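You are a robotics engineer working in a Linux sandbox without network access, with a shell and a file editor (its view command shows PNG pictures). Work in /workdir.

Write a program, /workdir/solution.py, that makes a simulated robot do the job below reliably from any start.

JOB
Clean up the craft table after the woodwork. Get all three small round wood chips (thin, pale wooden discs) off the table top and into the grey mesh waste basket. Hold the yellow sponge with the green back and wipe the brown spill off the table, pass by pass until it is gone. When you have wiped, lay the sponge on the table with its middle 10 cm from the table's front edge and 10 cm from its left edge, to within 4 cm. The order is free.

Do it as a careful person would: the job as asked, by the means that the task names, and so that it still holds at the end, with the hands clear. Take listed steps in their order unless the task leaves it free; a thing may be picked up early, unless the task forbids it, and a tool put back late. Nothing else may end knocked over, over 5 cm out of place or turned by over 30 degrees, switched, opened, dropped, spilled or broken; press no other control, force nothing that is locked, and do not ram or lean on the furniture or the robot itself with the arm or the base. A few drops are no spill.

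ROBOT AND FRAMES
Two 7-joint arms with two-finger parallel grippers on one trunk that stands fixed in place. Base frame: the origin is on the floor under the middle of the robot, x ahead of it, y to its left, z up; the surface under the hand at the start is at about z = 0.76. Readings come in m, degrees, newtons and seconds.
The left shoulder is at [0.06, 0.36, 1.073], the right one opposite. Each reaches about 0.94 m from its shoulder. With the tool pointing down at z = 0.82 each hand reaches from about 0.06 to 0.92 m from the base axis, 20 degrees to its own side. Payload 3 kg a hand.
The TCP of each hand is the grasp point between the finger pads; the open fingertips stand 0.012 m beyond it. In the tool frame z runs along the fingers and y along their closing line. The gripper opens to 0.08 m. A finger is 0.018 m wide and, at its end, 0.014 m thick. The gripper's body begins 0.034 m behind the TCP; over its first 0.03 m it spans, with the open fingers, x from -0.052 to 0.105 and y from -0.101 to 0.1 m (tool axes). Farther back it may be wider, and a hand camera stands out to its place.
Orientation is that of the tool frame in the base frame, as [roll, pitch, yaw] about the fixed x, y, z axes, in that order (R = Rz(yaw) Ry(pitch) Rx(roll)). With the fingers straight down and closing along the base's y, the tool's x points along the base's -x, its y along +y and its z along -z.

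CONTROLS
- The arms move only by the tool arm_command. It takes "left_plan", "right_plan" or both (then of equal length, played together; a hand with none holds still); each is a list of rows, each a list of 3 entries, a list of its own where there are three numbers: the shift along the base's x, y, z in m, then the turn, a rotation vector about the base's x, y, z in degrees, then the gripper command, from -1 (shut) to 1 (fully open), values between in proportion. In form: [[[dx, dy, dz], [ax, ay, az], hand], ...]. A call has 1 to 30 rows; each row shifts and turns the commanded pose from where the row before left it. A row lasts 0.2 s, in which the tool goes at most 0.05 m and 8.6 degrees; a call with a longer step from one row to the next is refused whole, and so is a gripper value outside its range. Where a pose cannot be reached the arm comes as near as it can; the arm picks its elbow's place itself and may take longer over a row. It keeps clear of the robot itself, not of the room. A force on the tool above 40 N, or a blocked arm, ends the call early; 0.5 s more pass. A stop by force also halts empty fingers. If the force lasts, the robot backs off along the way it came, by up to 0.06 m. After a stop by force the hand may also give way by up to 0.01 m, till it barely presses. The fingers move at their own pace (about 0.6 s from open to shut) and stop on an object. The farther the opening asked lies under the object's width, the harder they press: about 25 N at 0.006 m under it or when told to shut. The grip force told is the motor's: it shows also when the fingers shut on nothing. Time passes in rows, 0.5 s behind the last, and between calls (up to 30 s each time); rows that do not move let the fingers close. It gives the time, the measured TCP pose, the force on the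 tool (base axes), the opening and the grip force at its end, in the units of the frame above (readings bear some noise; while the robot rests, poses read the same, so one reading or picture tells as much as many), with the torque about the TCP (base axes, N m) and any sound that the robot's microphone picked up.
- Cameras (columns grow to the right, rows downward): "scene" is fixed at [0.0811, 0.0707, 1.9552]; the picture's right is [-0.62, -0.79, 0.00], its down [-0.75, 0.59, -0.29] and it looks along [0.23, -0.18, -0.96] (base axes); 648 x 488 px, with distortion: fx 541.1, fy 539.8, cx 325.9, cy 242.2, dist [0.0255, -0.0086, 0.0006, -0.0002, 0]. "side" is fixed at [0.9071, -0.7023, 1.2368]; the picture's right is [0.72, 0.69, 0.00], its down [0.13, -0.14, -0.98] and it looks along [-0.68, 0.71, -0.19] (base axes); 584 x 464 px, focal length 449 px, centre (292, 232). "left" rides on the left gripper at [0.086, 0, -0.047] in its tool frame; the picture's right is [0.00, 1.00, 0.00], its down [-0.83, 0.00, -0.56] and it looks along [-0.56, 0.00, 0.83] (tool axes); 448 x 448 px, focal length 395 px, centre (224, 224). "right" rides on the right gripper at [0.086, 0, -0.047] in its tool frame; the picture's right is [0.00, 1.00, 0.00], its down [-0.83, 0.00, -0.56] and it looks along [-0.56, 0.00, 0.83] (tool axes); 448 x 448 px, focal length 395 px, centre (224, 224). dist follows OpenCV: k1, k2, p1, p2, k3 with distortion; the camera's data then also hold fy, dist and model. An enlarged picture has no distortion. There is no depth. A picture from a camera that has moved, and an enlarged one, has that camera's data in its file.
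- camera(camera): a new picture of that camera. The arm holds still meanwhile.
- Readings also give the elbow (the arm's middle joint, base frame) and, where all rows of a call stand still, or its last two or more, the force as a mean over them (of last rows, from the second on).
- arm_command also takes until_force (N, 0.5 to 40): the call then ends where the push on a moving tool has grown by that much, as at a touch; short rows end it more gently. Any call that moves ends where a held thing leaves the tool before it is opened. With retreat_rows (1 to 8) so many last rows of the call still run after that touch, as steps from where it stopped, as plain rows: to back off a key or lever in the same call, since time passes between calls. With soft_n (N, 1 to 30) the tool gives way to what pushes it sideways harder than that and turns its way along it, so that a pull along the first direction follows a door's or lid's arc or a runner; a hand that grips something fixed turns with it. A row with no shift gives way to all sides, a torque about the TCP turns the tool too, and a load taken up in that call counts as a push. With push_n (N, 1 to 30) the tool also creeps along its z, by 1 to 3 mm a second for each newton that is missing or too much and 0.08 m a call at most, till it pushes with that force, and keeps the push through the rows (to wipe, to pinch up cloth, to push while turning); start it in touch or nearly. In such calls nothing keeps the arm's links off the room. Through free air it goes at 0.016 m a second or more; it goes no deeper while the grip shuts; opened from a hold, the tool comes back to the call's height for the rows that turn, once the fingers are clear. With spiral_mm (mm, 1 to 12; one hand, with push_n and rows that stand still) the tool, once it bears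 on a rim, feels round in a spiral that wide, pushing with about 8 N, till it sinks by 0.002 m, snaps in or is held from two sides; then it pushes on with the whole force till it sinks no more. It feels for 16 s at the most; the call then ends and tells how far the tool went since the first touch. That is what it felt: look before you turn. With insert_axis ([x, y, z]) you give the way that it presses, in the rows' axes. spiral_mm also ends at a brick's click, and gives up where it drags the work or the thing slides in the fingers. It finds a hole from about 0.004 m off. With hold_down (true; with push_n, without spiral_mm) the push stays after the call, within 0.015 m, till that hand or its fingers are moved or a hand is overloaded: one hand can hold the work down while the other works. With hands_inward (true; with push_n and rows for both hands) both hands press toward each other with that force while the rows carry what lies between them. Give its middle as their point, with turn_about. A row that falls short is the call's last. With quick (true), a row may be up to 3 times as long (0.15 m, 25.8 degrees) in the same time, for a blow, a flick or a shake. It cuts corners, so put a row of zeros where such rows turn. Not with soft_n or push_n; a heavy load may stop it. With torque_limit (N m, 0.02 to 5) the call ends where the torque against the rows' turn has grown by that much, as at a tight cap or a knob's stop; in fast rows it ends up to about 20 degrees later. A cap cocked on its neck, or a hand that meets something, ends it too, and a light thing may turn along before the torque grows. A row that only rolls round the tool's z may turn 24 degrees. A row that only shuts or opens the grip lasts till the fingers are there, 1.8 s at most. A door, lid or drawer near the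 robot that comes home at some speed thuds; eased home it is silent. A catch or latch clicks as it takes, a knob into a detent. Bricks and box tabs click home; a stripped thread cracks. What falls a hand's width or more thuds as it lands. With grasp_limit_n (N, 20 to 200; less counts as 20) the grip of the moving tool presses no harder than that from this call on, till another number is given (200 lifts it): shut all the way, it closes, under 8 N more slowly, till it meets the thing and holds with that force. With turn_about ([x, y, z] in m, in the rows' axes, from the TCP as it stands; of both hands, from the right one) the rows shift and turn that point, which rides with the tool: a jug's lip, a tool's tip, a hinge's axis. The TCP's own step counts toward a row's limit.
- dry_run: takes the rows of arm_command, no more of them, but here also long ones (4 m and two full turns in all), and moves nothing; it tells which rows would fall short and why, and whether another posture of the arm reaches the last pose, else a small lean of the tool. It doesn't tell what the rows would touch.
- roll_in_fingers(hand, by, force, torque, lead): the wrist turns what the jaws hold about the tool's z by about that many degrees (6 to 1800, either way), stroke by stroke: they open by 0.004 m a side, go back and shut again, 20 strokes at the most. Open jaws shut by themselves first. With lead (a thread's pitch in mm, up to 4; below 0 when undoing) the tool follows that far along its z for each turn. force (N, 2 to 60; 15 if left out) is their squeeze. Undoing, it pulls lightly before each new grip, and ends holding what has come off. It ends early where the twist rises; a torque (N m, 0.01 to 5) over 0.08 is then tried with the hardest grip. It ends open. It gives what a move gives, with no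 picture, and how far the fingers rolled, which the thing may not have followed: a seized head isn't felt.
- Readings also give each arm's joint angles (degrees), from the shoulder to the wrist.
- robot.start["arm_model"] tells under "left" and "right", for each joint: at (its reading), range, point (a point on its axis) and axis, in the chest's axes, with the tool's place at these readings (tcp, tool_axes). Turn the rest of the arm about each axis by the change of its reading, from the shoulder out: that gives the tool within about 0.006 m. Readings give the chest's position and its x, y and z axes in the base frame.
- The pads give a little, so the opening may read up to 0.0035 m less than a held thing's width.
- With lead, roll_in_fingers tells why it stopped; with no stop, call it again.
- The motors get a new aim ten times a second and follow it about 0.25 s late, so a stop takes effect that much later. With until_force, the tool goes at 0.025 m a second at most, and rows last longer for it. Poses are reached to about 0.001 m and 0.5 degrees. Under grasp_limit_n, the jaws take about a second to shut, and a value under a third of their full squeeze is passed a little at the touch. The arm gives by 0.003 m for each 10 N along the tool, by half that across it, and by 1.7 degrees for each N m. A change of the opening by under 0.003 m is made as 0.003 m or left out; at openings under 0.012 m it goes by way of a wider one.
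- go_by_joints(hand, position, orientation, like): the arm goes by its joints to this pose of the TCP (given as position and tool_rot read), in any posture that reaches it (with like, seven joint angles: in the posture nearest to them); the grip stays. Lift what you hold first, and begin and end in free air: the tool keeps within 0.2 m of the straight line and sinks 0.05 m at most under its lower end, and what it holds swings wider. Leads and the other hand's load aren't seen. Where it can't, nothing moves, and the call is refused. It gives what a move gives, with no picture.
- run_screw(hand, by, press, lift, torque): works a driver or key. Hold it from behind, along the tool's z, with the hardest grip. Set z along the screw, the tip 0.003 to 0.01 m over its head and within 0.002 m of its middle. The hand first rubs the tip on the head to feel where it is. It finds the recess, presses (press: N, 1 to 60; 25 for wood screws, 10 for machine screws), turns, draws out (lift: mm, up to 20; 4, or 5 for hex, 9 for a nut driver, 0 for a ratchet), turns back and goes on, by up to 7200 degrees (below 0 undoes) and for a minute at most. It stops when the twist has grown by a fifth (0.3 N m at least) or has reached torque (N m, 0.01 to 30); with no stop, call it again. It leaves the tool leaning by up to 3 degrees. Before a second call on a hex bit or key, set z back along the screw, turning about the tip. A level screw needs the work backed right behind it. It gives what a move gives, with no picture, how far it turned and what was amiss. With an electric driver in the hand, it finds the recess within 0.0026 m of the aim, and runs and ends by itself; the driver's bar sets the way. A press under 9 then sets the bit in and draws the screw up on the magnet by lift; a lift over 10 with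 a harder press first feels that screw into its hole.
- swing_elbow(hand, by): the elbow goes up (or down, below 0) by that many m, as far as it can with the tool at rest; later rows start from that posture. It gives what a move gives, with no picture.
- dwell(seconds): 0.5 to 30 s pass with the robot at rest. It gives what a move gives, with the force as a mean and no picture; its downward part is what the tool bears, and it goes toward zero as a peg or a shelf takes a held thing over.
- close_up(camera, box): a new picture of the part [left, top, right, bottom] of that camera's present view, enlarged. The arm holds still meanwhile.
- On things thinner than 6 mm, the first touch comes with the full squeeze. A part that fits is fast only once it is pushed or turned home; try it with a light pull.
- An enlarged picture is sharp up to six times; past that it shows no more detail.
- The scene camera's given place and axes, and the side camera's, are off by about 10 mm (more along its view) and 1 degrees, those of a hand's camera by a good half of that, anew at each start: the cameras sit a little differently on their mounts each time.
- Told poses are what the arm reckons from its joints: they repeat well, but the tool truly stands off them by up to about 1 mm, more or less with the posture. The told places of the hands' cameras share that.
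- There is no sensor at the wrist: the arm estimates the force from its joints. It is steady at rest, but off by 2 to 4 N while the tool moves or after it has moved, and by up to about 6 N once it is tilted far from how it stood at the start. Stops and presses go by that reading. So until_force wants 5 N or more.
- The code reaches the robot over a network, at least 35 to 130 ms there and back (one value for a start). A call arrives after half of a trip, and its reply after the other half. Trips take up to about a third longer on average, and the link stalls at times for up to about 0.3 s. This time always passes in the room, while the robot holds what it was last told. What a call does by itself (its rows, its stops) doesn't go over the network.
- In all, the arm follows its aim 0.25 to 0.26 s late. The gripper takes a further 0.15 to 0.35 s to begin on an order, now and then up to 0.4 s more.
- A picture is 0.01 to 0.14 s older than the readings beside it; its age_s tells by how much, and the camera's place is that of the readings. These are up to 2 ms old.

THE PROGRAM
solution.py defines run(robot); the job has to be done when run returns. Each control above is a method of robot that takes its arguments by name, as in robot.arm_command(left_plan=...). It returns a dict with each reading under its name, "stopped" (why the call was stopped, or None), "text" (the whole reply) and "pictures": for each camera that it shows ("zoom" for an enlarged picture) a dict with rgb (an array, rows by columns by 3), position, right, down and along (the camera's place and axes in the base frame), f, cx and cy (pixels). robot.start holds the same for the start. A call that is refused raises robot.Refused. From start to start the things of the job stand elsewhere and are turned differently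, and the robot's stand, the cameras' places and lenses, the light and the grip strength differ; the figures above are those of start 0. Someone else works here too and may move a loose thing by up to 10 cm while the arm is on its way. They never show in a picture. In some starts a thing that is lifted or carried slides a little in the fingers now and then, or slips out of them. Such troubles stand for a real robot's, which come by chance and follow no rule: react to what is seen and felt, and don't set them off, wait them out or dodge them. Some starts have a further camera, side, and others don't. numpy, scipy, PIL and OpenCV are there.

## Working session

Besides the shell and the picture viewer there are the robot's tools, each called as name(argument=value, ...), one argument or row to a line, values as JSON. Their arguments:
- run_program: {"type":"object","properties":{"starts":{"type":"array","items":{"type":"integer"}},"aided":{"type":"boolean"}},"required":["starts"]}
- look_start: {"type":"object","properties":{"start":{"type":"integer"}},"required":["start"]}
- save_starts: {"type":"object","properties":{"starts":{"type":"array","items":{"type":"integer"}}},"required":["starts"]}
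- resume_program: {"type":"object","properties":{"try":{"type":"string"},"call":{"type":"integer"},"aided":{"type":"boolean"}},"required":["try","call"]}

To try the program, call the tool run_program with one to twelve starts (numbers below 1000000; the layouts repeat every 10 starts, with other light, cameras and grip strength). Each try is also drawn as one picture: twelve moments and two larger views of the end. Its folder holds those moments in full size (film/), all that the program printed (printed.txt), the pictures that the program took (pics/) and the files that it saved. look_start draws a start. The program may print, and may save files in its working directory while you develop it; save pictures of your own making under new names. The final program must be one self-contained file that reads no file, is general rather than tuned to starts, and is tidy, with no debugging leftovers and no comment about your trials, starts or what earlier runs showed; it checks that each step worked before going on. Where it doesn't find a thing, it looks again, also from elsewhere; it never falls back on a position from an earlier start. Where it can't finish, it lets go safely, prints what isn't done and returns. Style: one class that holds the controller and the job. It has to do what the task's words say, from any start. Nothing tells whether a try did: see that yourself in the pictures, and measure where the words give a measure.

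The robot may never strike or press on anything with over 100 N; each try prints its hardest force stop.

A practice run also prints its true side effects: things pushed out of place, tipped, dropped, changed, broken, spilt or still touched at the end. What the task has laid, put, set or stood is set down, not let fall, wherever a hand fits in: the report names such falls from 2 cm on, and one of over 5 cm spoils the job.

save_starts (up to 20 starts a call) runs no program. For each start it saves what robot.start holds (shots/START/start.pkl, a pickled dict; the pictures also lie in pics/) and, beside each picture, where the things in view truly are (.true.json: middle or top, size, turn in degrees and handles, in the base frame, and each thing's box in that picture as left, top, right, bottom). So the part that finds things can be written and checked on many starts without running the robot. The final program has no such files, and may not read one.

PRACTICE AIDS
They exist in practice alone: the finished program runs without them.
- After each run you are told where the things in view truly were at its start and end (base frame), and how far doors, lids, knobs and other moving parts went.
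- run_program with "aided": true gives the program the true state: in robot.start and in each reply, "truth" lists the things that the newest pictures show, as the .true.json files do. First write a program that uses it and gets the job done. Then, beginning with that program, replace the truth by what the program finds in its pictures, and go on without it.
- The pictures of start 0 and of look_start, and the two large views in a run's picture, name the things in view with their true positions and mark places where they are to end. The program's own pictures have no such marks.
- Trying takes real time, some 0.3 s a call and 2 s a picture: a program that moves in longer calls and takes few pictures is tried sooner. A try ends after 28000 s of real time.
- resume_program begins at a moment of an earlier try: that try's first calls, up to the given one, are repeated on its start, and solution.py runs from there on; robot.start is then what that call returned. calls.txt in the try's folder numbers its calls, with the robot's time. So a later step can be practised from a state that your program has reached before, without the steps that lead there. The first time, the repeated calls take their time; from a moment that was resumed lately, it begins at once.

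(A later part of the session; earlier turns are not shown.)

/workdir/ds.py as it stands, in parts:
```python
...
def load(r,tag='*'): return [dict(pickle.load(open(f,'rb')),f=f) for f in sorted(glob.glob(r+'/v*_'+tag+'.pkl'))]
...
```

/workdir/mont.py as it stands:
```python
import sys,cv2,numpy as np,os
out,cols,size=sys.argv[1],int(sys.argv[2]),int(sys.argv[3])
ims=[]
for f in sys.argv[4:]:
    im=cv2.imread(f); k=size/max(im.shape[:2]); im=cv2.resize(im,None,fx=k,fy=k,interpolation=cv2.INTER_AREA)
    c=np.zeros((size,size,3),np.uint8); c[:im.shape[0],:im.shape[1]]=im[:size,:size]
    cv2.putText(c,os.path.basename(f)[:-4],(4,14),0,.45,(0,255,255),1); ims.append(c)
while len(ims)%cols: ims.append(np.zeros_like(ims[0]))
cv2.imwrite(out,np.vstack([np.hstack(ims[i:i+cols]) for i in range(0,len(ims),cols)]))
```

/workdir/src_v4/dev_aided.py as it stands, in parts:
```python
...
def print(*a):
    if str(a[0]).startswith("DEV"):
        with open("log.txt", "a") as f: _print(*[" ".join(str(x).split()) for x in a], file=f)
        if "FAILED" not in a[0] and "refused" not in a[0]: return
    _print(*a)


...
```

View /workdir/m.png

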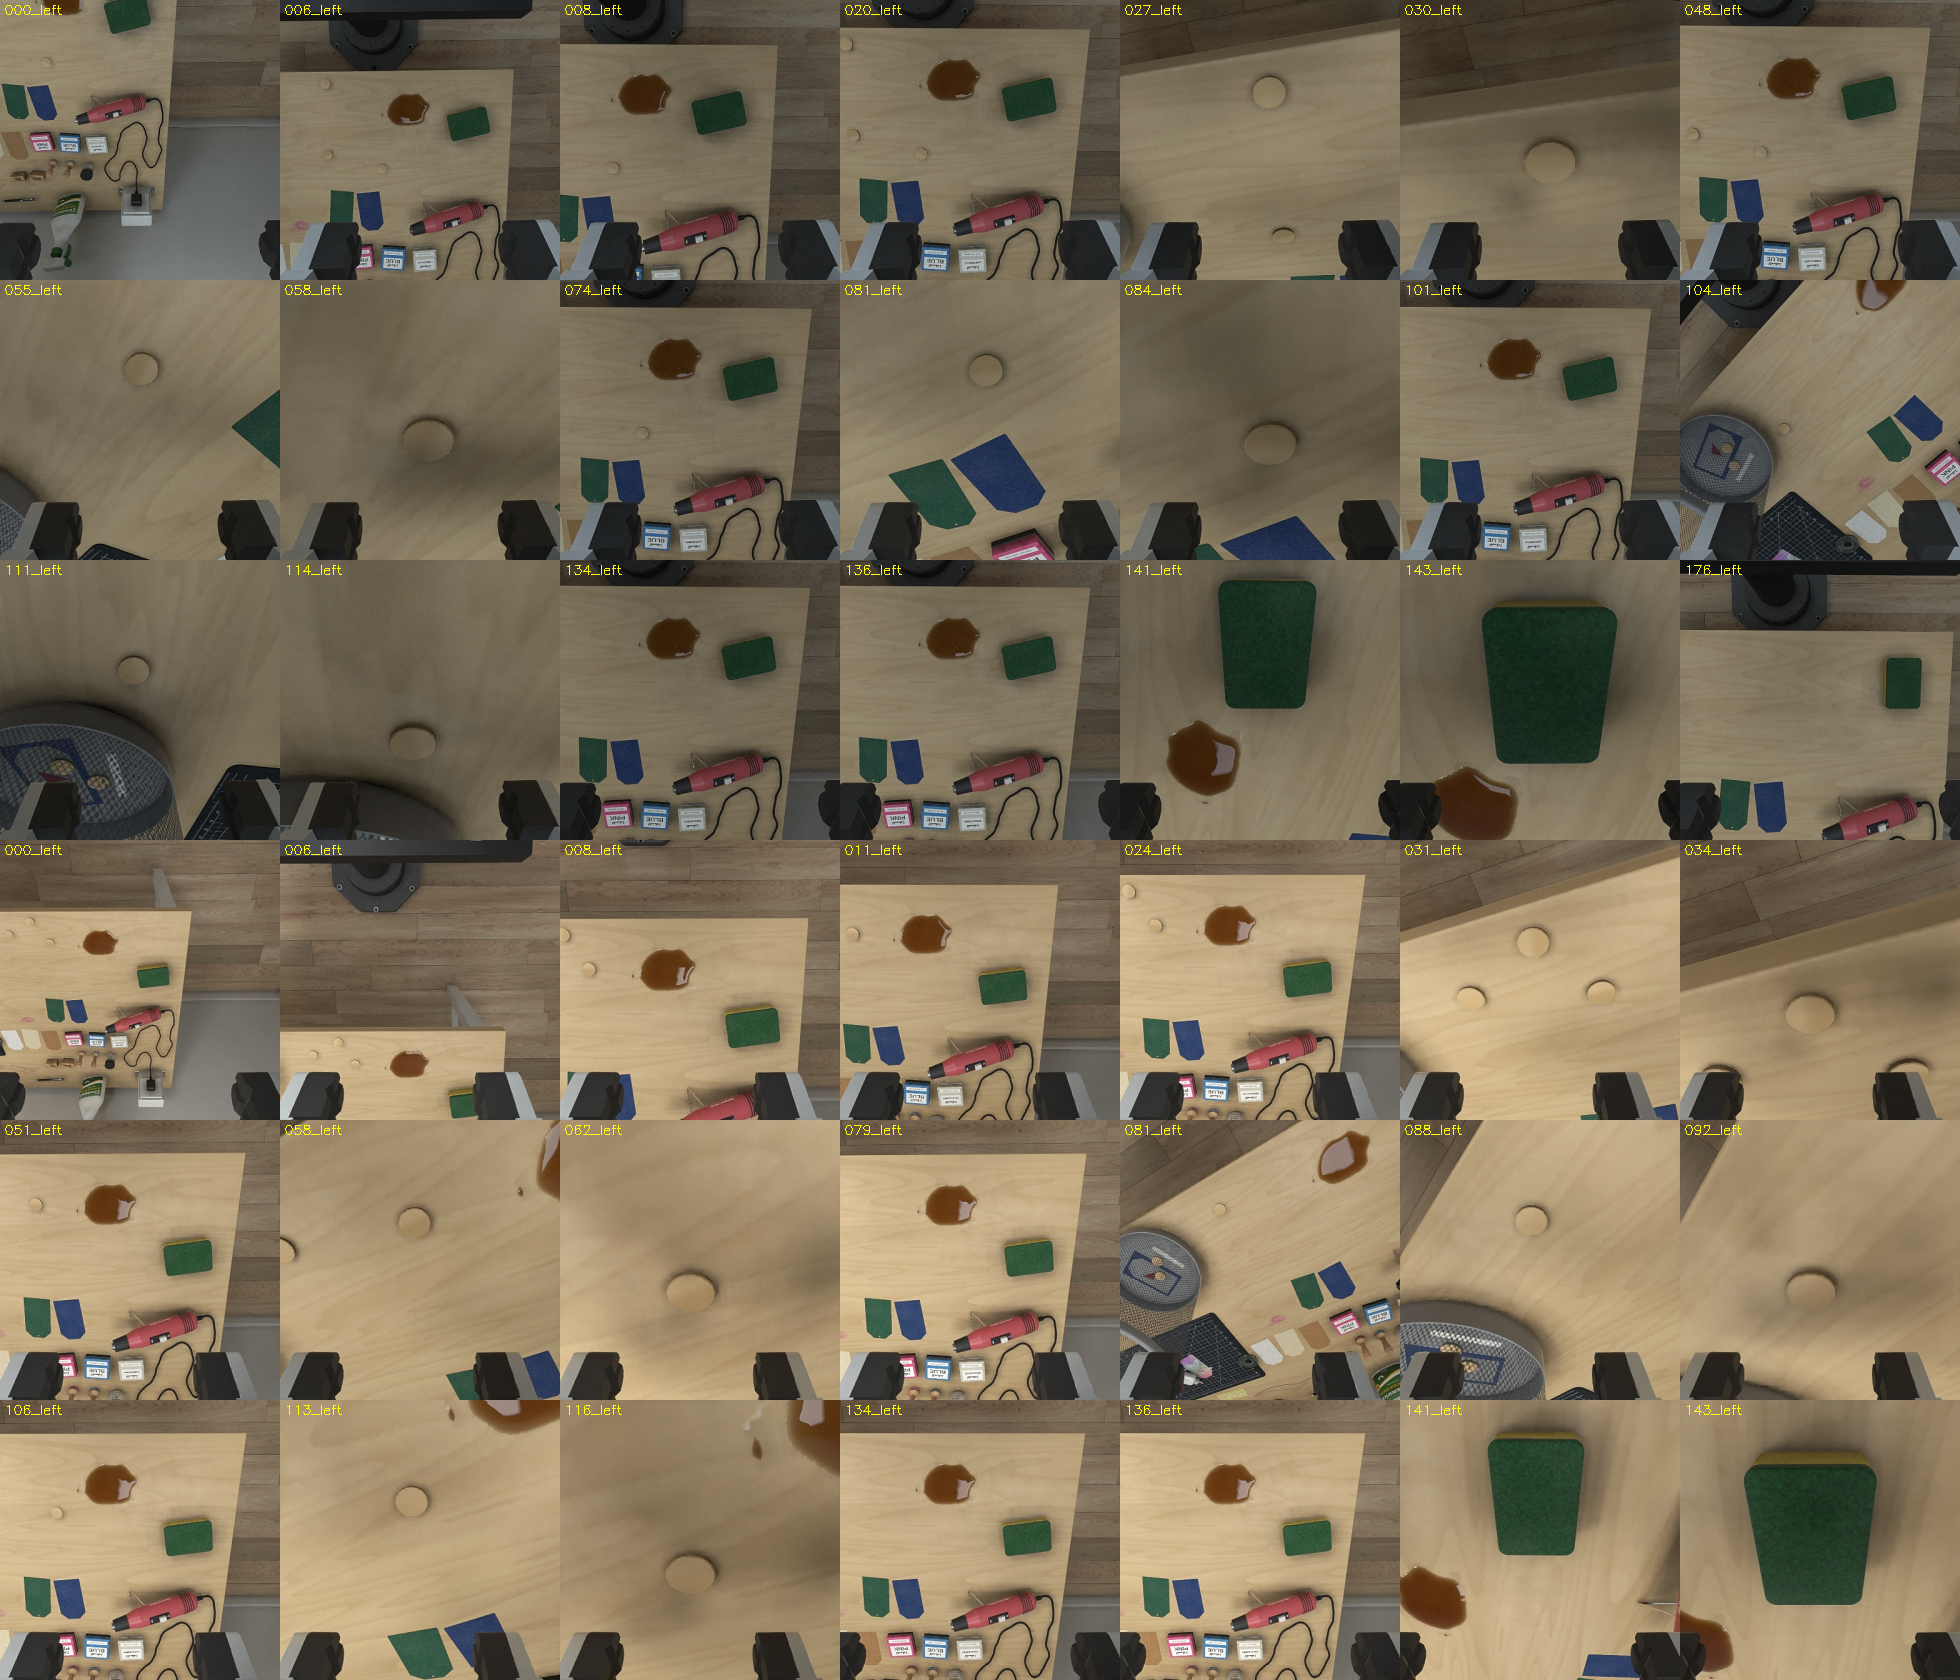

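run_program(
  starts=[500010,512341,523452,534563,545674,556785,567896,578907,589018,690129,701233,812346],
)

```text
start 500010: the program ran to its end; ended at 192 s after 127 calls; force stops 0; side effects: none; picture: runs/016_start500010/film.png
truly, at the start (base frame, m): wooden disc middle [0.392, -0.042, 0.762], turned 157.0 degrees; waste paper basket middle [0.354, -0.272, 0.905], turned 179.0 degrees; wooden disc middle [0.503, -0.086, 0.762], turned -33.0 degrees; wooden disc middle [0.485, 0.004, 0.762], turned -165.0 degrees; sponge middle [0.451, 0.306, 0.776]; table front strip top [0.385, -0.5, 0.76], turned -90.0 degrees
truly, at the end (base frame, m): wooden disc middle [0.344, -0.286, 0.766], turned 171.0 degrees; waste paper basket middle [0.354, -0.272, 0.905], turned 179.0 degrees; wooden disc middle [0.345, -0.245, 0.766], turned -7.0 degrees; wooden disc middle [0.382, -0.266, 0.766], turned 172.0 degrees; sponge middle [0.35, 0.3, 0.776]; table front strip top [0.385, -0.5, 0.76], turned -90.0 degrees
truly, parts that move: heat tool switch slides from 0 (shut) to 10 (open) mm: -0 at the start, -0 to -0 on the way, -0 at the end
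Done: the chips are in the basket, the spill is gone and the sponge lies at its place.

start 512341: the program ran to its end; ended at 193 s after 130 calls; force stops 0; side effects: none; picture: runs/016_start512341/film.png
truly, at the start (base frame, m): wooden disc middle [0.503, -0.012, 0.762], turned 108.0 degrees; waste paper basket middle [0.425, -0.276, 0.905], turned 11.0 degrees; wooden disc middle [0.542, 0.124, 0.762], turned 66.0 degrees; wooden disc middle [0.329, -0.004, 0.762], turned -103.0 degrees; sponge middle [0.428, 0.337, 0.776]
truly, at the end (base frame, m): wooden disc middle [0.414, -0.302, 0.766], turned 85.0 degrees; waste paper basket middle [0.425, -0.276, 0.905], turned 11.0 degrees; wooden disc middle [0.413, -0.258, 0.766], turned 31.0 degrees; wooden disc middle [0.454, -0.279, 0.766], turned -139.0 degrees; sponge middle [0.405, 0.357, 0.776]; table front strip top [0.435, -0.45, 0.76], turned -90.0 degrees
truly, parts that move: heat tool switch slides from 0 (shut) to 10 (open) mm: -0 at the start, -0 to -0 on the way, -0 at the end
Done: the chips are in the basket, the spill is gone and the sponge lies at its place.

start 523452: the program ran to its end; ended at 191 s after 127 calls; force stops 0; side effects: none; picture: runs/016_start523452/film.png
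truly, at the start (base frame, m): wooden disc middle [0.436, -0.074, 0.762], turned -5.0 degrees; waste paper basket middle [0.369, -0.284, 0.905], turned 7.0 degrees; wooden disc middle [0.457, 0.002, 0.762], turned 158.0 degrees; wooden disc middle [0.262, 0.128, 0.762], turned 73.0 degrees; sponge middle [0.468, 0.29, 0.776]; table front strip top [0.385, -0.5, 0.76], turned -90.0 degrees
truly, at the end (base frame, m): wooden disc middle [0.355, -0.3, 0.766], turned 24.0 degrees; waste paper basket middle [0.369, -0.284, 0.905], turned 7.0 degrees; wooden disc middle [0.356, -0.258, 0.766], turned 135.0 degrees; wooden disc middle [0.396, -0.284, 0.766], turned 14.0 degrees; sponge middle [0.349, 0.3, 0.776]; table front strip top [0.385, -0.5, 0.76], turned -90.0 degrees
truly, parts that move: heat tool switch slides from 0 (shut) to 10 (open) mm: -0 at the start, -0 to -0 on the way, -0 at the end
Done: the chips are in the basket, the spill is gone and the sponge lies at its place.

start 534563: the program ran to its end; ended at 179 s after 125 calls; force stops 0; side effects: none; picture: runs/016_start534563/film.png
truly, at the start (base frame, m): wooden disc middle [0.475, -0.03, 0.762], turned -115.0 degrees; waste paper basket middle [0.4, -0.25, 0.905], turned -90.0 degrees; wooden disc middle [0.269, 0.186, 0.762], turned -129.0 degrees; wooden disc middle [0.382, -0.034, 0.762], turned -36.0 degrees; sponge middle [0.383, 0.235, 0.776]; table front strip top [0.385, -0.5, 0.76], turned -90.0 degrees
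truly, at the end (base frame, m): wooden disc middle [0.387, -0.274, 0.766], turned -104.0 degrees; waste paper basket middle [0.4, -0.25, 0.905], turned -90.0 degrees; wooden disc middle [0.426, -0.257, 0.766], turned 167.0 degrees; wooden disc middle [0.388, -0.23, 0.766], turned -32.0 degrees; sponge middle [0.354, 0.3, 0.776]; table front strip top [0.385, -0.5, 0.76], turned -90.0 degrees
truly, parts that move: heat tool switch slides from 0 (shut) to 10 (open) mm: -0 at the start, -0 to -0 on the way, -0 at the end
Done: the chips are in the basket, the spill is gone and the sponge lies at its place.

start 545674: the program ran to its end; ended at 188 s after 125 calls; force stops 0; side effects: none; picture: runs/016_start545674/film.png
truly, at the start (base frame, m): wooden disc middle [0.402, -0.118, 0.762], turned 89.0 degrees; waste paper basket middle [0.366, -0.305, 0.905], turned -164.0 degrees; wooden disc middle [0.344, -0.016, 0.762], turned 13.0 degrees; wooden disc middle [0.491, -0.036, 0.762], turned 162.0 degrees; sponge middle [0.461, 0.256, 0.776]; patterned paper pad middle [0.992, -0.29, 1.234], turned -88.0 degrees; blue ribbon reel middle [0.956, -0.45, 1.237], turned -93.0 degrees; box lid middle [0.996, -0.08, 1.312], turned -99.0 degrees; gift box middle [0.996, -0.08, 1.271], turned -99.0 degrees
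truly, at the end (base frame, m): wooden disc middle [0.369, -0.281, 0.766], turned 100.0 degrees; waste paper basket middle [0.366, -0.305, 0.905], turned -164.0 degrees; wooden disc middle [0.388, -0.314, 0.766], turned 2.0 degrees; wooden disc middle [0.349, -0.33, 0.766], turned 137.0 degrees; sponge middle [0.352, 0.25, 0.776]; table front strip top [0.385, -0.55, 0.76], turned -90.0 degrees
truly, parts that move: heat tool switch slides from 0 (shut) to 10 (open) mm: -0 at the start, -0 to -0 on the way, -0 at the end
Done: the chips are in the basket, the spill is gone and the sponge lies at its place.

start 556785: the program ran to its end; ended at 188 s after 127 calls; force stops 0; side effects: none; picture: runs/016_start556785/film.png
truly, at the start (base frame, m): wooden disc middle [0.267, -0.176, 0.762], turned -125.0 degrees; waste paper basket middle [0.323, -0.466, 0.905], turned -109.0 degrees; wooden disc middle [0.297, -0.046, 0.762], turned -122.0 degrees; wooden disc middle [0.307, -0.137, 0.762], turned -169.0 degrees; sponge middle [0.443, 0.26, 0.776]; table front strip top [0.335, -0.55, 0.76], turned -90.0 degrees
truly, at the end (base frame, m): wooden disc middle [0.312, -0.49, 0.766], turned -130.0 degrees; waste paper basket middle [0.323, -0.466, 0.905], turned -109.0 degrees; wooden disc middle [0.351, -0.469, 0.766], turned -133.0 degrees; wooden disc middle [0.312, -0.445, 0.766], turned -178.0 degrees; sponge middle [0.302, 0.25, 0.776]; table front strip top [0.335, -0.55, 0.76], turned -90.0 degrees
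truly, parts that move: heat tool switch slides from 0 (shut) to 10 (open) mm: -0 at the start, -0 to -0 on the way, -0 at the end
Done: the chips are in the basket, the spill is gone and the sponge lies at its place.

start 567896: the program ran to its end; ended at 218 s after 149 calls; force stops 0; side effects: none; picture: runs/016_start567896/film.png
truly, at the start (base frame, m): wooden disc middle [0.692, 0.049, 0.762], turned -89.0 degrees; waste paper basket middle [0.717, -0.275, 0.905], turned 106.0 degrees; wooden disc middle [0.629, 0.007, 0.762], turned -13.0 degrees; wooden disc middle [0.665, -0.063, 0.762], turned 85.0 degrees; sponge middle [0.797, 0.35, 0.776]; table front strip top [0.735, -0.45, 0.76], turned -90.0 degrees
truly, at the end (base frame, m): wooden disc middle [0.71, -0.251, 0.766], turned -106.0 degrees; waste paper basket middle [0.717, -0.275, 0.905], turned 106.0 degrees; wooden disc middle [0.739, -0.268, 0.766], turned -39.0 degrees; wooden disc middle [0.727, -0.313, 0.766], turned 39.0 degrees; sponge middle [0.703, 0.349, 0.776]; table front strip top [0.735, -0.45, 0.76], turned -90.0 degrees
truly, parts that move: heat tool switch slides from 0 (shut) to 10 (open) mm: -0 at the start, -0 to -0 on the way, -0 at the end
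Done: the chips are in the basket, the spill is gone and the sponge lies at its place.

start 578907: the program ran to its end; ended at 215 s after 146 calls; force stops 0; side effects: none; picture: runs/016_start578907/film.png
truly, at the start (base frame, m): wooden disc middle [0.369, -0.021, 0.762], turned -51.0 degrees; waste paper basket middle [0.324, -0.226, 0.905], turned 98.0 degrees; wooden disc middle [0.323, 0.02, 0.762], turned 102.0 degrees; wooden disc middle [0.366, 0.141, 0.762], turned -122.0 degrees; sponge middle [0.441, 0.06, 0.776]; table front strip top [0.335, -0.45, 0.76], turned -90.0 degrees; heat tool switch middle [0.557, 0.3, 0.833], slid to -0.0 (shut 0.0, open 0.01)
truly, at the end (base frame, m): wooden disc middle [0.314, -0.241, 0.766], turned -74.0 degrees; waste paper basket middle [0.324, -0.226, 0.905], turned 97.0 degrees; wooden disc middle [0.315, -0.198, 0.766], turned 105.0 degrees; wooden disc middle [0.353, -0.224, 0.766], turned -146.0 degrees; sponge middle [0.301, 0.346, 0.776]; table front strip top [0.335, -0.45, 0.76], turned -90.0 degrees
truly, parts that move: heat tool switch slides from 0 (shut) to 10 (open) mm: -0 at the start, -0 to -0 on the way, -0 at the end
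Done: the chips are in the basket, the spill is gone and the sponge lies at its place.

start 589018: the program ran to its end; ended at 233 s after 155 calls; force stops 0; side effects: none; picture: runs/016_start589018/film.png
truly, at the start (base frame, m): wooden disc middle [0.401, -0.017, 0.762], turned -25.0 degrees; waste paper basket middle [0.493, -0.333, 0.905], turned -7.0 degrees; wooden disc middle [0.609, -0.154, 0.762], turned -72.0 degrees; wooden disc middle [0.529, -0.115, 0.762], turned -130.0 degrees; sponge middle [0.584, 0.074, 0.776]; table front strip top [0.485, -0.5, 0.76], turned -90.0 degrees
truly, at the end (base frame, m): wooden disc middle [0.517, -0.333, 0.766], turned -34.0 degrees; waste paper basket middle [0.493, -0.333, 0.905], turned -7.0 degrees; wooden disc middle [0.479, -0.354, 0.766], turned -44.0 degrees; wooden disc middle [0.479, -0.31, 0.766], turned -113.0 degrees; sponge middle [0.456, 0.303, 0.776]; table front strip top [0.485, -0.5, 0.76], turned -90.0 degrees
truly, parts that move: heat tool switch slides from 0 (shut) to 10 (open) mm: -0 at the start, -0 to -0 on the way, -0 at the end
Interrupted: stopped in row 1 (left hand): the held thing left the tool; the commanded pose is now the measured one
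Done: the chips are in the basket, the spill is gone and the sponge lies at its place.

start 690129: the program ran to its end; ended at 191 s after 125 calls; force stops 0; side effects: none; picture: runs/016_start690129/film.png
truly, at the start (base frame, m): wooden disc middle [0.394, 0.115, 0.762], turned 105.0 degrees; waste paper basket middle [0.312, -0.443, 0.905], turned -171.0 degrees; wooden disc middle [0.223, -0.011, 0.762], turned -22.0 degrees; wooden disc middle [0.398, -0.089, 0.762], turned -103.0 degrees; sponge middle [0.375, 0.299, 0.776]
truly, at the end (base frame, m): wooden disc middle [0.302, -0.421, 0.766], turned 59.0 degrees; waste paper basket middle [0.312, -0.443, 0.905], turned -171.0 degrees; wooden disc middle [0.343, -0.459, 0.766], turned -110.0 degrees; wooden disc middle [0.303, -0.467, 0.766], turned -124.0 degrees; sponge middle [0.304, 0.301, 0.776]; table front strip top [0.335, -0.5, 0.76], turned -90.0 degrees
truly, parts that move: heat tool switch slides from 0 (shut) to 10 (open) mm: -0 at the start, -0 to -0 on the way, -0 at the end
Done: the chips are in the basket, the spill is gone and the sponge lies at its place.

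start 701233: the program ran to its end; ended at 281 s after 208 calls; force stops 0; side effects: none; picture: runs/016_start701233/film.png
truly, at the start (base frame, m): wooden disc middle [0.475, -0.03, 0.762], turned -115.0 degrees; waste paper basket middle [0.4, -0.25, 0.905], turned -90.0 degrees; wooden disc middle [0.269, 0.186, 0.762], turned -129.0 degrees; wooden disc middle [0.382, -0.034, 0.762], turned -36.0 degrees; sponge middle [0.383, 0.235, 0.776]; table front strip top [0.385, -0.5, 0.76], turned -90.0 degrees
truly, at the end (base frame, m): wooden disc middle [0.393, -0.272, 0.766], turned -145.0 degrees; waste paper basket middle [0.4, -0.25, 0.905], turned -90.0 degrees; wooden disc middle [0.426, -0.247, 0.766], turned 165.0 degrees; wooden disc middle [0.389, -0.224, 0.766], turned -32.0 degrees; sponge middle [0.355, 0.298, 0.776]; table front strip top [0.385, -0.5, 0.76], turned -90.0 degrees
truly, parts that move: heat tool switch slides from 0 (shut) to 10 (open) mm: -0 at the start, -0 to -0 on the way, -0 at the end
Done: the chips are in the basket, the spill is gone and the sponge lies at its place.

start 812346: the program ran to its end; ended at 231 s after 148 calls; force stops 0; side effects: none; picture: runs/016_start812346/film.png
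truly, at the start (base frame, m): wooden disc middle [0.692, 0.049, 0.762], turned -89.0 degrees; waste paper basket middle [0.717, -0.275, 0.905], turned 106.0 degrees; wooden disc middle [0.629, 0.007, 0.762], turned -13.0 degrees; wooden disc middle [0.665, -0.063, 0.762], turned 85.0 degrees; sponge middle [0.797, 0.35, 0.776]; table front strip top [0.735, -0.45, 0.76], turned -90.0 degrees
truly, at the end (base frame, m): wooden disc middle [0.701, -0.254, 0.766], turned -107.0 degrees; waste paper basket middle [0.717, -0.275, 0.905], turned 106.0 degrees; wooden disc middle [0.727, -0.264, 0.766], turned -35.0 degrees; wooden disc middle [0.718, -0.314, 0.766], turned 62.0 degrees; sponge middle [0.703, 0.353, 0.776]; table front strip top [0.735, -0.45, 0.76], turned -90.0 degrees
truly, parts that move: heat tool switch slides from 0 (shut) to 10 (open) mm: -0 at the start, -0 to -0 on the way, -0 at the end
Done: the chips are in the basket, the spill is gone and the sponge lies at its place.
```

```bash
cd /workdir; for r in runs/016_start*; do echo "$r $(grep -c camera $r/calls.txt) cameras"; done; sed -n 92,155p runs/016_start589018/calls.txt | awk '{printf "%s:%s:%s ", $1,$2,substr($4,1,3)}'; echo; python mont.py m.png 6 260 $(for r in runs/016_start*; do ls $r/pics/*left.png | tail -2 | head -1; done) $(ls runs/016_start589018/pics/*_left.png | tail -12)
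python - <<'EOF'
import json,glob,numpy as np,re
for r in sorted(glob.glob('/workdir/runs/01[56]_start*')):
    low=[]
    for f in sorted(glob.glob(r+'/pics/*_left.json')):
        p=np.array(json.load(open(f))['position'])
        if p[2]<1.0: low.append((p,f))
    print(r[-16:],len(low),'close looks:',' '.join('(%.2f,%.2f,%.2f)'%tuple(p) for p,f in low[1::2]))
EOF
```

```text
runs/016_start500010 33 cameras
runs/016_start512341 35 cameras
runs/016_start523452 34 cameras
runs/016_start534563 33 cameras
runs/016_start545674 33 cameras
runs/016_start556785 35 cameras
runs/016_start567896 42 cameras
runs/016_start578907 40 cameras
runs/016_start589018 39 cameras
runs/016_start690129 34 cameras
runs/016_start701233 62 cameras
runs/016_start812346 42 cameras
92:128.9:go_ 93:130.8:arm 94:130.9:cam 95:132.0:arm 96:132.1:cam 97:133.0:arm 98:136.8:arm 99:138.7:arm 100:139.9:arm 101:141.1:arm 102:142.6:arm 103:144.1:arm 104:145.4:arm 105:146.8:arm 106:148.3:arm 107:149.4:arm 108:150.5:arm 109:151.7:arm 110:152.8:arm 111:153.6:arm 112:154.8:arm 113:156.0:arm 114:158.3:arm 115:160.2:go_ 116:160.3:cam 117:160.5:cam 118:162.7:go_ 119:164.5:arm 120:164.6:cam 121:165.7:arm 122:165.8:cam 123:166.7:arm 124:170.3:arm 125:171.7:arm 126:173.3:arm 127:174.5:arm 128:175.9:arm 129:177.2:arm 130:178.0:arm 131:180.2:arm 132:183.3:arm 133:187.1:arm 134:190.9:arm 135:191.9:arm 136:192.7:arm 137:195.7:arm 138:199.5:arm 139:203.3:arm 140:204.3:arm 141:205.1:arm 142:207.9:arm 143:211.7:arm 144:215.5:arm 145:216.6:arm 146:217.6:arm 147:220.6:arm 148:221.8:arm 149:223.0:arm 150:225.2:arm 151:227.2:go_ 152:227.3:cam 153:229.3:go_ 154:229.4:cam 155:233.4:go_ 
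/015_start108268 8 close looks: (0.34,0.05,0.86) (0.51,-0.03,0.85) (0.61,-0.06,0.85) (0.54,0.15,0.91)
s/015_start20480 8 close looks: (0.42,0.06,0.86) (0.50,0.00,0.85) (0.38,0.04,0.86) (0.45,0.26,0.93)
/015_start219379 8 close looks: (0.14,-0.00,0.86) (0.33,0.17,0.86) (0.35,-0.02,0.86) (0.36,0.29,0.94)
s/015_start31591 10 close looks: (0.24,0.01,0.86) (0.45,0.06,0.86) (0.46,0.16,0.86) (0.46,-0.03,0.85) (0.41,0.41,0.92)
/015_start330484 8 close looks: (0.43,0.02,0.86) (0.29,0.05,0.86) (0.39,-0.03,0.85) (0.40,0.24,0.93)
s/015_start42602 8 close looks: (0.19,0.13,0.87) (0.44,0.01,0.86) (0.39,0.06,0.86) (0.43,0.29,0.93)
/015_start441597 8 close looks: (0.30,0.19,0.86) (0.36,0.07,0.85) (0.29,0.10,0.86) (0.44,0.05,0.94)
s/015_start53713 8 close looks: (0.21,0.18,0.88) (0.34,0.05,0.85) (0.47,0.05,0.86) (0.34,0.23,0.93)
s/015_start64824 8 close looks: (0.43,0.02,0.86) (0.29,0.05,0.86) (0.39,-0.03,0.85) (0.40,0.24,0.92)
s/015_start75935 8 close looks: (0.25,0.03,0.86) (0.27,-0.06,0.86) (0.24,-0.10,0.86) (0.41,0.26,0.93)
s/015_start86046 10 close looks: (0.55,0.03,0.86) (0.62,0.09,0.86) (0.61,0.01,0.85) (0.67,0.11,0.86) (0.79,0.43,0.91)
s/015_start97157 8 close looks: (0.30,0.19,0.86) (0.27,0.09,0.86) (0.35,0.07,0.85) (0.44,0.05,0.94)
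/016_start500010 8 close looks: (0.42,0.06,0.86) (0.50,0.01,0.85) (0.38,0.04,0.86) (0.45,0.35,0.93)
/016_start512341 8 close looks: (0.25,0.03,0.86) (0.47,0.16,0.86) (0.44,0.04,0.86) (0.41,0.41,0.92)
/016_start523452 8 close looks: (0.18,0.13,0.87) (0.39,0.06,0.86) (0.44,0.02,0.85) (0.42,0.29,0.93)
/016_start534563 8 close looks: (0.21,0.18,0.88) (0.35,0.05,0.85) (0.45,0.05,0.86) (0.34,0.23,0.92)
/016_start545674 8 close looks: (0.29,0.05,0.86) (0.39,-0.03,0.85) (0.43,0.02,0.86) (0.41,0.24,0.92)
/016_start556785 8 close looks: (0.25,0.03,0.86) (0.27,-0.06,0.86) (0.24,-0.10,0.86) (0.42,0.26,0.93)
/016_start567896 10 close looks: (0.55,0.03,0.86) (0.61,0.09,0.86) (0.61,0.01,0.85) (0.67,0.11,0.86) (0.78,0.44,0.91)
/016_start578907 10 close looks: (0.30,0.19,0.86) (0.29,0.10,0.86) (0.35,0.07,0.85) (0.29,0.12,0.86) (0.45,0.05,0.94)
/016_start589018 10 close looks: (0.34,0.05,0.86) (0.51,-0.03,0.85) (0.61,-0.06,0.85) (0.54,0.15,0.91) (0.54,0.15,0.91)
/016_start690129 8 close looks: (0.14,-0.00,0.86) (0.33,0.17,0.86) (0.35,-0.02,0.86) (0.36,0.29,0.94)
/016_start701233 16 close looks: (0.21,0.18,0.88) (0.23,0.22,0.87) (0.44,0.21,0.86) (0.42,0.23,0.86) (0.34,0.05,0.85) (0.45,0.06,0.85) (0.42,0.10,0.86) (0.34,0.23,0.93)
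/016_start812346 10 close looks: (0.55,0.03,0.86) (0.62,0.09,0.86) (0.61,0.01,0.85) (0.67,0.05,0.86) (0.79,0.44,0.91)
```

View /workdir/m.png

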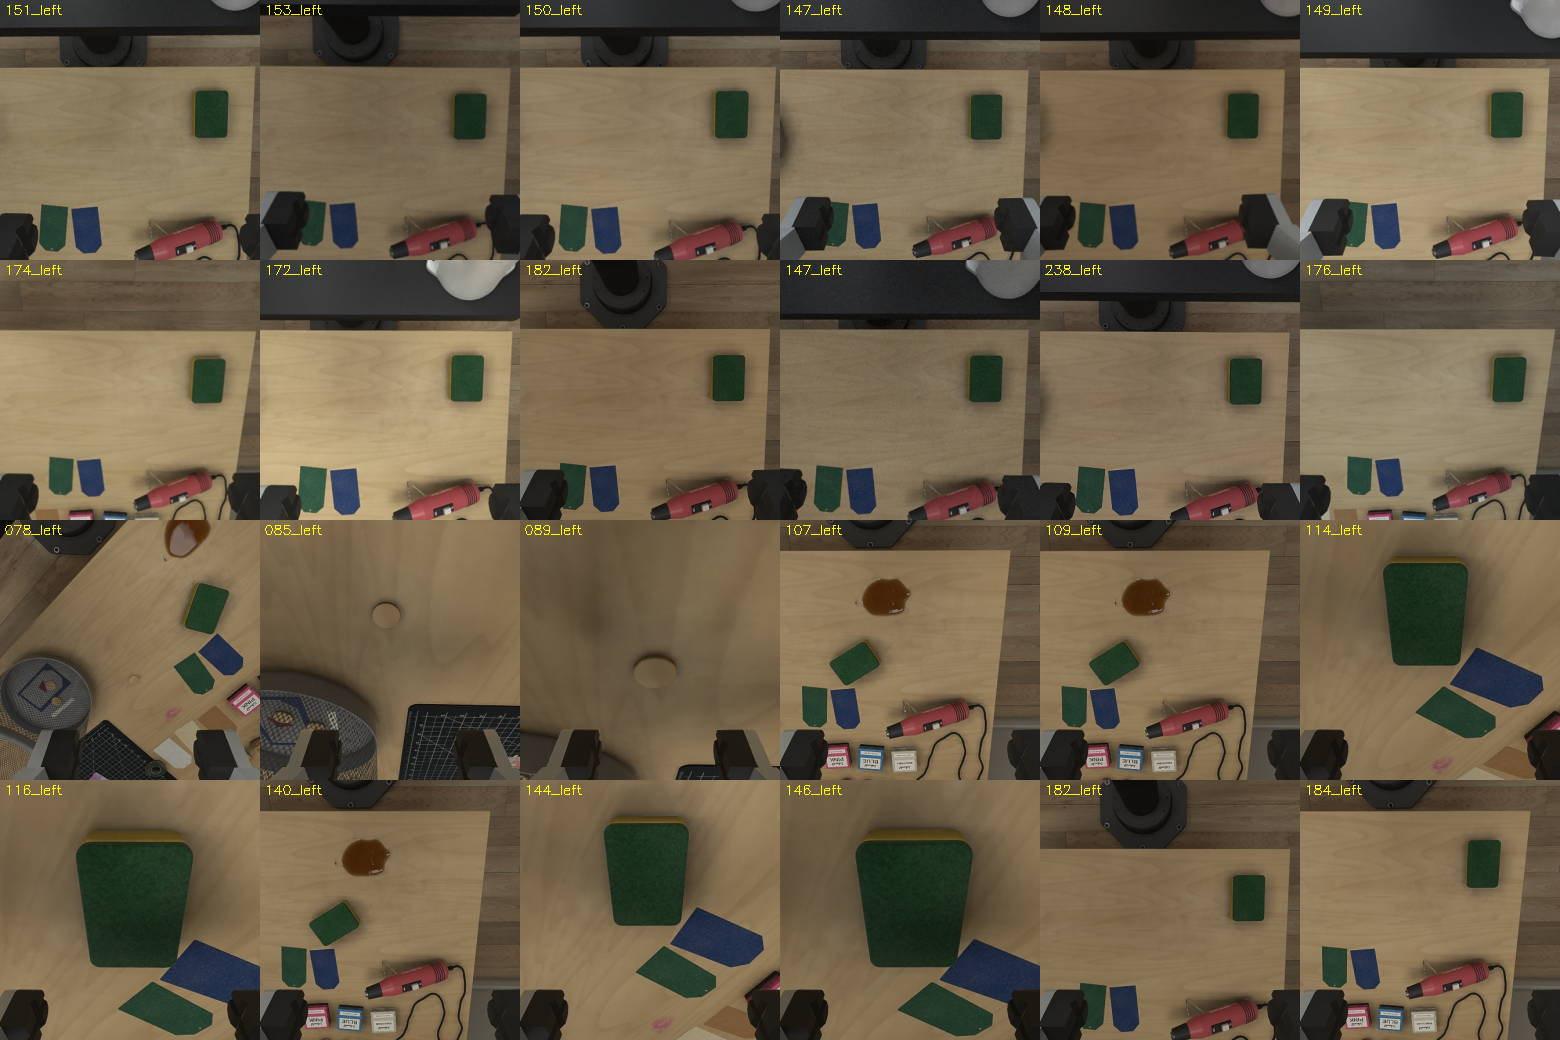

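```bash
cd /workdir; cat > solution.py <<'EOF'
def run(robot):
    s = robot.start
    print("start", s["left_position"], s["left_grip_width"], s["left_gripper_force"])
    for opening, n in ((0.042, 14), (0.038, 12), (0.034, 8)):
        g = 2 * opening / 0.08 - 1
        r = robot.arm_command(left_plan=[[[0, 0, 0], [0, 0, 0], g]])
        print("opening", opening, r["left_grip_width"], r["left_gripper_force"])
        for i in range(n):
            dz = 0.002 if r["left_position"][2] < 0.81 else -0.002
            r = robot.arm_command(left_plan=[[[0, 0, dz], [0, 0, 0], g]] * 3)
            print("  ", r["t"], r["left_position"][2], r["left_grip_width"], r["left_gripper_force"], "STOP" if r["stopped"] else "")
EOF
```

```text
(no output)
```

resume_program(
  try="016_start589018",
  call=99,
  aided=true,
)

```text
start 589018: the program ran to its end; ended at 184 s after 37 calls; force stops 0; side effects: sponge is still touched; sponge was laid on the spill, not wiped over it; picture: runs/017_start589018/film.png
truly, at the start (base frame, m): wooden disc middle [0.401, -0.017, 0.762], turned -25.0 degrees; waste paper basket middle [0.493, -0.333, 0.905], turned -7.0 degrees; wooden disc middle [0.609, -0.154, 0.762], turned -72.0 degrees; wooden disc middle [0.529, -0.115, 0.762], turned -130.0 degrees; sponge middle [0.584, 0.074, 0.776]; table front strip top [0.485, -0.5, 0.76], turned -90.0 degrees
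truly, at the end (base frame, m): wooden disc middle [0.517, -0.333, 0.766], turned -34.0 degrees; waste paper basket middle [0.493, -0.333, 0.905], turned -7.0 degrees; wooden disc middle [0.479, -0.354, 0.766], turned -44.0 degrees; wooden disc middle [0.479, -0.31, 0.766], turned -113.0 degrees; sponge middle [0.584, 0.075, 0.797]; table front strip top [0.485, -0.5, 0.76], turned -90.0 degrees; blue blank tag middle [0.71, 0.038, 0.76], turned -85.0 degrees; green blank tag middle [0.705, -0.038, 0.76], turned -96.0 degrees; embossing heat tool middle [0.709, 0.237, 0.787], turned -82.0 degrees; heat tool switch middle [0.707, 0.25, 0.833], slid to -0.0 (shut 0.0, open 0.01); blue ink pad lid middle [0.84, 0.095, 0.774], turned -95.0 degrees; blue ink pad middle [0.84, 0.095, 0.767], turned -95.0 degrees; pink ink pad lid middle [0.835, 0.01, 0.774], turned -86.0 degrees; pink ink pad middle [0.835, 0.01, 0.767], turned -86.0 degrees; embossing ink pad lid middle [0.845, 0.18, 0.774], turned -87.0 degrees; embossing ink pad middle [0.845, 0.18, 0.767], turned -87.0 degrees
truly, parts that move: heat tool switch slides from 0 (shut) to 10 (open) mm: -0 at the start, -0 to -0 on the way, -0 at the end
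start [0.5842, 0.075, 0.7882] 0.0441 5.8
opening 0.042 0.042 6.2
   140.9 0.7936 0.0435 5.4 
   142.1 0.8001 0.0435 5.4 
   143.3 0.8054 0.0435 5.4 
   144.5 0.8116 0.0435 5.3 
   145.7 0.8059 0.0435 5.4 
   146.9 0.8118 0.0435 5.1 
   148.1 0.8061 0.0435 5.5 
   149.4 0.8123 0.0435 5.0 
   150.6 0.8058 0.0435 5.0 
   151.8 0.8119 0.0435 5.3 
   153.0 0.8061 0.0435 5.2 
   154.2 0.8121 0.0435 6.0 
   155.4 0.8061 0.0435 5.1 
   156.6 0.812 0.0435 5.4 
opening 0.038 0.0367 6.9
   158.6 0.8064 0.0367 6.8 
   159.8 0.8117 0.0367 7.0 
   161.0 0.8056 0.0367 7.3 
   162.2 0.8116 0.0367 6.8 
   163.4 0.8059 0.0367 6.0 
   164.6 0.8116 0.0367 7.0 
   165.8 0.8063 0.0367 6.7 
   167.0 0.8119 0.0367 6.4 
   168.2 0.8059 0.0367 7.0 
   169.4 0.8117 0.0367 7.1 
   170.6 0.8058 0.0367 7.0 
   171.8 0.8118 0.0367 7.1 
opening 0.034 0.0361 7.2
   175.0 0.8058 0.0357 7.2 
   176.2 0.8115 0.0357 7.0 
   177.4 0.8056 0.0357 7.3 
   178.7 0.8118 0.0357 7.0 
   179.8 0.8061 0.0357 6.9 
   181.1 0.812 0.0357 7.2 
   182.3 0.8058 0.0357 6.9 
   183.5 0.8117 0.0357 6.7
```

```bash
cd /workdir; cp solution.py e15_probe.py; cp final_candidate.py solution.py; md5sum solution.py
```

```text
ae9c36891d32eab051789a5d2bf9685a  solution.py
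```

```bash
cd /workdir; cat > solution.py <<'EOF'
def run(robot):
    r = robot.start
    print("start", r["left_position"], r["left_grip_width"], r["left_gripper_force"], r["text"][:300])
    g = 2 * 0.042 / 0.08 - 1
    for i in range(16):
        dz = 0.0125 if r["left_position"][2] < 0.80 else -0.004
        r = robot.arm_command(left_plan=[[[0, 0, dz], [0, 0, 0], g]] * 2)
        print("  ", r["t"], r["left_position"][2], r["left_grip_width"], r["left_gripper_force"], "STOP" if r["stopped"] else "")
EOF
```

```text
(no output)
```

resume_program(
  try="016_start589018",
  call=99,
  aided=true,
)

```text
start 589018: the program ran to its end; ended at 160 s after 16 calls; force stops 0; side effects: sponge is still touched; sponge was laid on the spill, not wiped over it; picture: runs/018_start589018/film.png
truly, at the start (base frame, m): wooden disc middle [0.401, -0.017, 0.762], turned -25.0 degrees; waste paper basket middle [0.493, -0.333, 0.905], turned -7.0 degrees; wooden disc middle [0.609, -0.154, 0.762], turned -72.0 degrees; wooden disc middle [0.529, -0.115, 0.762], turned -130.0 degrees; sponge middle [0.584, 0.074, 0.776]; table front strip top [0.485, -0.5, 0.76], turned -90.0 degrees
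truly, at the end (base frame, m): wooden disc middle [0.517, -0.333, 0.766], turned -34.0 degrees; waste paper basket middle [0.493, -0.333, 0.905], turned -7.0 degrees; wooden disc middle [0.479, -0.354, 0.766], turned -44.0 degrees; wooden disc middle [0.479, -0.31, 0.766], turned -113.0 degrees; sponge middle [0.584, 0.075, 0.811]; table front strip top [0.485, -0.5, 0.76], turned -90.0 degrees; blue blank tag middle [0.71, 0.038, 0.76], turned -85.0 degrees; green blank tag middle [0.705, -0.038, 0.76], turned -96.0 degrees; embossing heat tool middle [0.709, 0.237, 0.787], turned -82.0 degrees; heat tool switch middle [0.707, 0.25, 0.833], slid to -0.0 (shut 0.0, open 0.01); blue ink pad lid middle [0.84, 0.095, 0.774], turned -95.0 degrees; blue ink pad middle [0.84, 0.095, 0.767], turned -95.0 degrees; pink ink pad lid middle [0.835, 0.01, 0.774], turned -86.0 degrees; pink ink pad middle [0.835, 0.01, 0.767], turned -86.0 degrees; embossing ink pad lid middle [0.845, 0.18, 0.774], turned -87.0 degrees; embossing ink pad middle [0.845, 0.18, 0.767], turned -87.0 degrees
truly, parts that move: heat tool switch slides from 0 (shut) to 10 (open) mm: -0 at the start, -0 to -0 on the way, -0 at the end
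start [0.5842, 0.075, 0.7882] 0.0441 5.8 t: 138.7
left_position: [0.5842, 0.075, 0.7882]
left_tool_rot: [179.8, 0.0, 122.1]
left_wrist_force: [-0.7, -0.4, 0.7]
left_mean force: [0.52, -0.42, 1.15]
left_moment: [0.0, -0.1, 0.02]
left_grip_width: 0.0441
left_gripper_force: 5.8
left_joint angles: [26.9, 34.3, 1.6, 116.0, -2.1, 29.5, -27.8]
le
   139.9 0.813 0.0416 5.8 STOP
   141.1 0.8055 0.0439 5.0 STOP
   142.6 0.7972 0.0437 4.8 STOP
   144.1 0.8223 0.0414 5.8 STOP
   145.4 0.8142 0.0416 5.8 STOP
   146.8 0.8061 0.0439 5.2 STOP
   148.3 0.7979 0.0437 4.8 STOP
   149.4 0.8236 0.043 6.8 STOP
   150.5 0.8148 0.0439 4.8 STOP
   151.7 0.8064 0.0441 5.1 STOP
   152.8 0.798 0.0441 4.9 STOP
   153.9 0.8231 0.0439 4.7 STOP
   155.4 0.815 0.0437 5.4 STOP
   156.8 0.8072 0.0414 5.5 STOP
   158.2 0.7991 0.0414 5.8 STOP
   159.6 0.8243 0.0441 4.5 STOP
```

```bash
cd /workdir; cp final_candidate.py solution.py; md5sum solution.py; grep -h -B1 -A1 "STOP.*held thing" runs/01[1-4]_start*/log.txt | grep -E "take_sponge|set_down" | sed -E 's/\(.*\| L/ /' | awk '{print $2,$(NF-1),$NF}' | sort | uniq -c; echo; grep -h -E "take_sponge.*-> True" runs/01[1-4]_start*/log.txt | awk '{printf "%s/%s ", $(NF-1),$NF}'
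```

```text
ae9c36891d32eab051789a5d2bf9685a  solution.py
      1 set_down 0.0419 6.7
      1 take_sponge 0.0409 6.1
      1 take_sponge 0.0414 6.5
      1 take_sponge 0.0416 5.6
      1 take_sponge 0.0418 5.1
      1 take_sponge 0.0429 5.6
      1 take_sponge 0.0441 5.1

0.0432/5.6 0.0414/6.5 0.0438/5.7 0.0432/6.2 0.0437/5.7 0.0435/6.4 0.0432/5.4 0.0435/5.5 0.0435/5.0 0.0425/5.8 0.0416/5.6 0.045/6.1 0.0431/5.5 0.0431/5.4 0.0433/5.2 0.0433/4.9 0.0434/6.0 0.0428/5.6 0.0435/5.1 0.0433/5.2 0.0435/5.2 0.0429/6.1 0.0433/5.4 0.0433/5.0 0.0435/5.2 0.0428/5.8 0.0429/5.5 0.0429/4.6 0.0433/5.3 0.0432/4.9 0.0433/5.9 0.0437/4.6 0.0429/5.6 0.043/5.7 0.0409/6.1 0.0432/6.0 0.0435/4.8 0.0433/5.4 0.0432/5.8 0.0435/5.5 0.0441/5.1 0.0418/5.1 0.0432/5.5 0.0433/5.4 
```

```bash
cd /workdir; cat > solution.py <<'EOF'
def run(robot):
    r = robot.start
    g = 2 * 0.042 / 0.08 - 1
    out = []
    for trial in range(6):
        # provoke: regrip on the table, then move; a still row only after `trial` stops
        stops = 0
        line = []
        for i in range(9):
            dz = 0.0125 if r["left_position"][2] < 0.80 else -0.004
            r = robot.arm_command(left_plan=[[[0, 0, dz], [0, 0, 0], g]] * 2)
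            line.append("%.4f%s" % (r["left_grip_width"], "S" if r["stopped"] else ""))
            if r["stopped"]:
                stops += 1
                if stops > (1, 0, 2, 0, 1, 0)[trial]:
                    r = robot.arm_command(left_plan=[[[0, 0, 0], [0, 0, 0], g]])
                    line.append("[still %.4f%s]" % (r["left_grip_width"], "S" if r["stopped"] else ""))
        print(" ".join(line))
        for _ in range(4):
            dz = 0.788 - r["left_position"][2]
            if abs(dz) < 0.002: break
            r = robot.arm_command(left_plan=[[[0, 0, dz / 3], [0, 0, 0], g]] * 3)
        robot.arm_command(left_plan=[[[0, 0, 0], [0, 0, 0], 1]])
        r = robot.arm_command(left_plan=[[[0, 0, 0], [0, 0, 0], g]])
EOF
```

```text
(no output)
```

resume_program(
  try="016_start589018",
  call=99,
  aided=true,
)

```text
start 589018: the program ran to its end; ended at 231 s after 81 calls; force stops 0; side effects: sponge is still touched; sponge was laid on the spill, not wiped over it; picture: runs/019_start589018/film.png
truly, at the start (base frame, m): wooden disc middle [0.401, -0.017, 0.762], turned -25.0 degrees; waste paper basket middle [0.493, -0.333, 0.905], turned -7.0 degrees; wooden disc middle [0.609, -0.154, 0.762], turned -72.0 degrees; wooden disc middle [0.529, -0.115, 0.762], turned -130.0 degrees; sponge middle [0.584, 0.074, 0.776]; table front strip top [0.485, -0.5, 0.76], turned -90.0 degrees
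truly, at the end (base frame, m): wooden disc middle [0.517, -0.333, 0.766], turned -34.0 degrees; waste paper basket middle [0.493, -0.333, 0.905], turned -7.0 degrees; wooden disc middle [0.479, -0.354, 0.766], turned -44.0 degrees; wooden disc middle [0.479, -0.31, 0.766], turned -113.0 degrees; sponge middle [0.585, 0.074, 0.777]; table front strip top [0.485, -0.5, 0.76], turned -90.0 degrees; blue blank tag middle [0.71, 0.038, 0.76], turned -85.0 degrees; green blank tag middle [0.705, -0.038, 0.76], turned -96.0 degrees; embossing heat tool middle [0.709, 0.237, 0.787], turned -82.0 degrees; heat tool switch middle [0.707, 0.25, 0.833], slid to -0.0 (shut 0.0, open 0.01); blue ink pad lid middle [0.84, 0.095, 0.774], turned -95.0 degrees; blue ink pad middle [0.84, 0.095, 0.767], turned -95.0 degrees; pink ink pad lid middle [0.835, 0.01, 0.774], turned -86.0 degrees; pink ink pad middle [0.835, 0.01, 0.767], turned -86.0 degrees; embossing ink pad lid middle [0.845, 0.18, 0.774], turned -87.0 degrees; embossing ink pad middle [0.845, 0.18, 0.767], turned -87.0 degrees
truly, parts that move: heat tool switch slides from 0 (shut) to 10 (open) mm: -0 at the start, -0 to -0 on the way, -0 at the end
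0.0416S 0.0439S [still 0.0437S] 0.0414S [still 0.0416S] 0.0439S [still 0.0437S] 0.0430S [still 0.0441S] 0.0441S [still 0.0441S] 0.0420S [still 0.0435S] 0.0414S [still 0.0414S] 0.0439S [still 0.0441S]
0.0416 0.0416 0.0416 0.0416 0.0416 0.0416 0.0416 0.0416 0.0416
0.0416 0.0416 0.0416 0.0416 0.0416 0.0416 0.0416 0.0416 0.0416
0.0414 0.0414 0.0414 0.0414 0.0414 0.0414 0.0414 0.0414 0.0414
0.0414 0.0437 0.0439S 0.0433 0.0435 0.0435 0.0435 0.0435 0.0435
0.0409 0.0409 0.0409 0.0409 0.0409 0.0409 0.0409 0.0409 0.0409
```

```bash
cd /workdir; cp final_candidate.py solution.py; md5sum solution.py
```

```text
ae9c36891d32eab051789a5d2bf9685a  solution.py
```

```bash
cd /workdir; md5sum solution.py runs/015_start20480/solution.py runs/016_start812346/solution.py; python -c "
import importlib.util as u; s=u.spec_from_file_location('s','solution.py'); m=u.module_from_spec(s); s.loader.exec_module(m); print(m.run)"; head -8 solution.py; tail -5 solution.py
```

```text
ae9c36891d32eab051789a5d2bf9685a  solution.py
ae9c36891d32eab051789a5d2bf9685a  runs/015_start20480/solution.py
ae9c36891d32eab051789a5d2bf9685a  runs/016_start812346/solution.py
<function run at 0x7f01341737e0>
"""Clean the craft table: chips into the basket, spill wiped, sponge laid at the corner."""
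import itertools

import cv2
import numpy as np
from scipy import ndimage
from scipy.spatial.transform import Rotation

            print("Done: the chips are in the basket, the spill is gone and the sponge lies at its place.")


def run(robot):
    CraftTableCleaner(robot).work()
```

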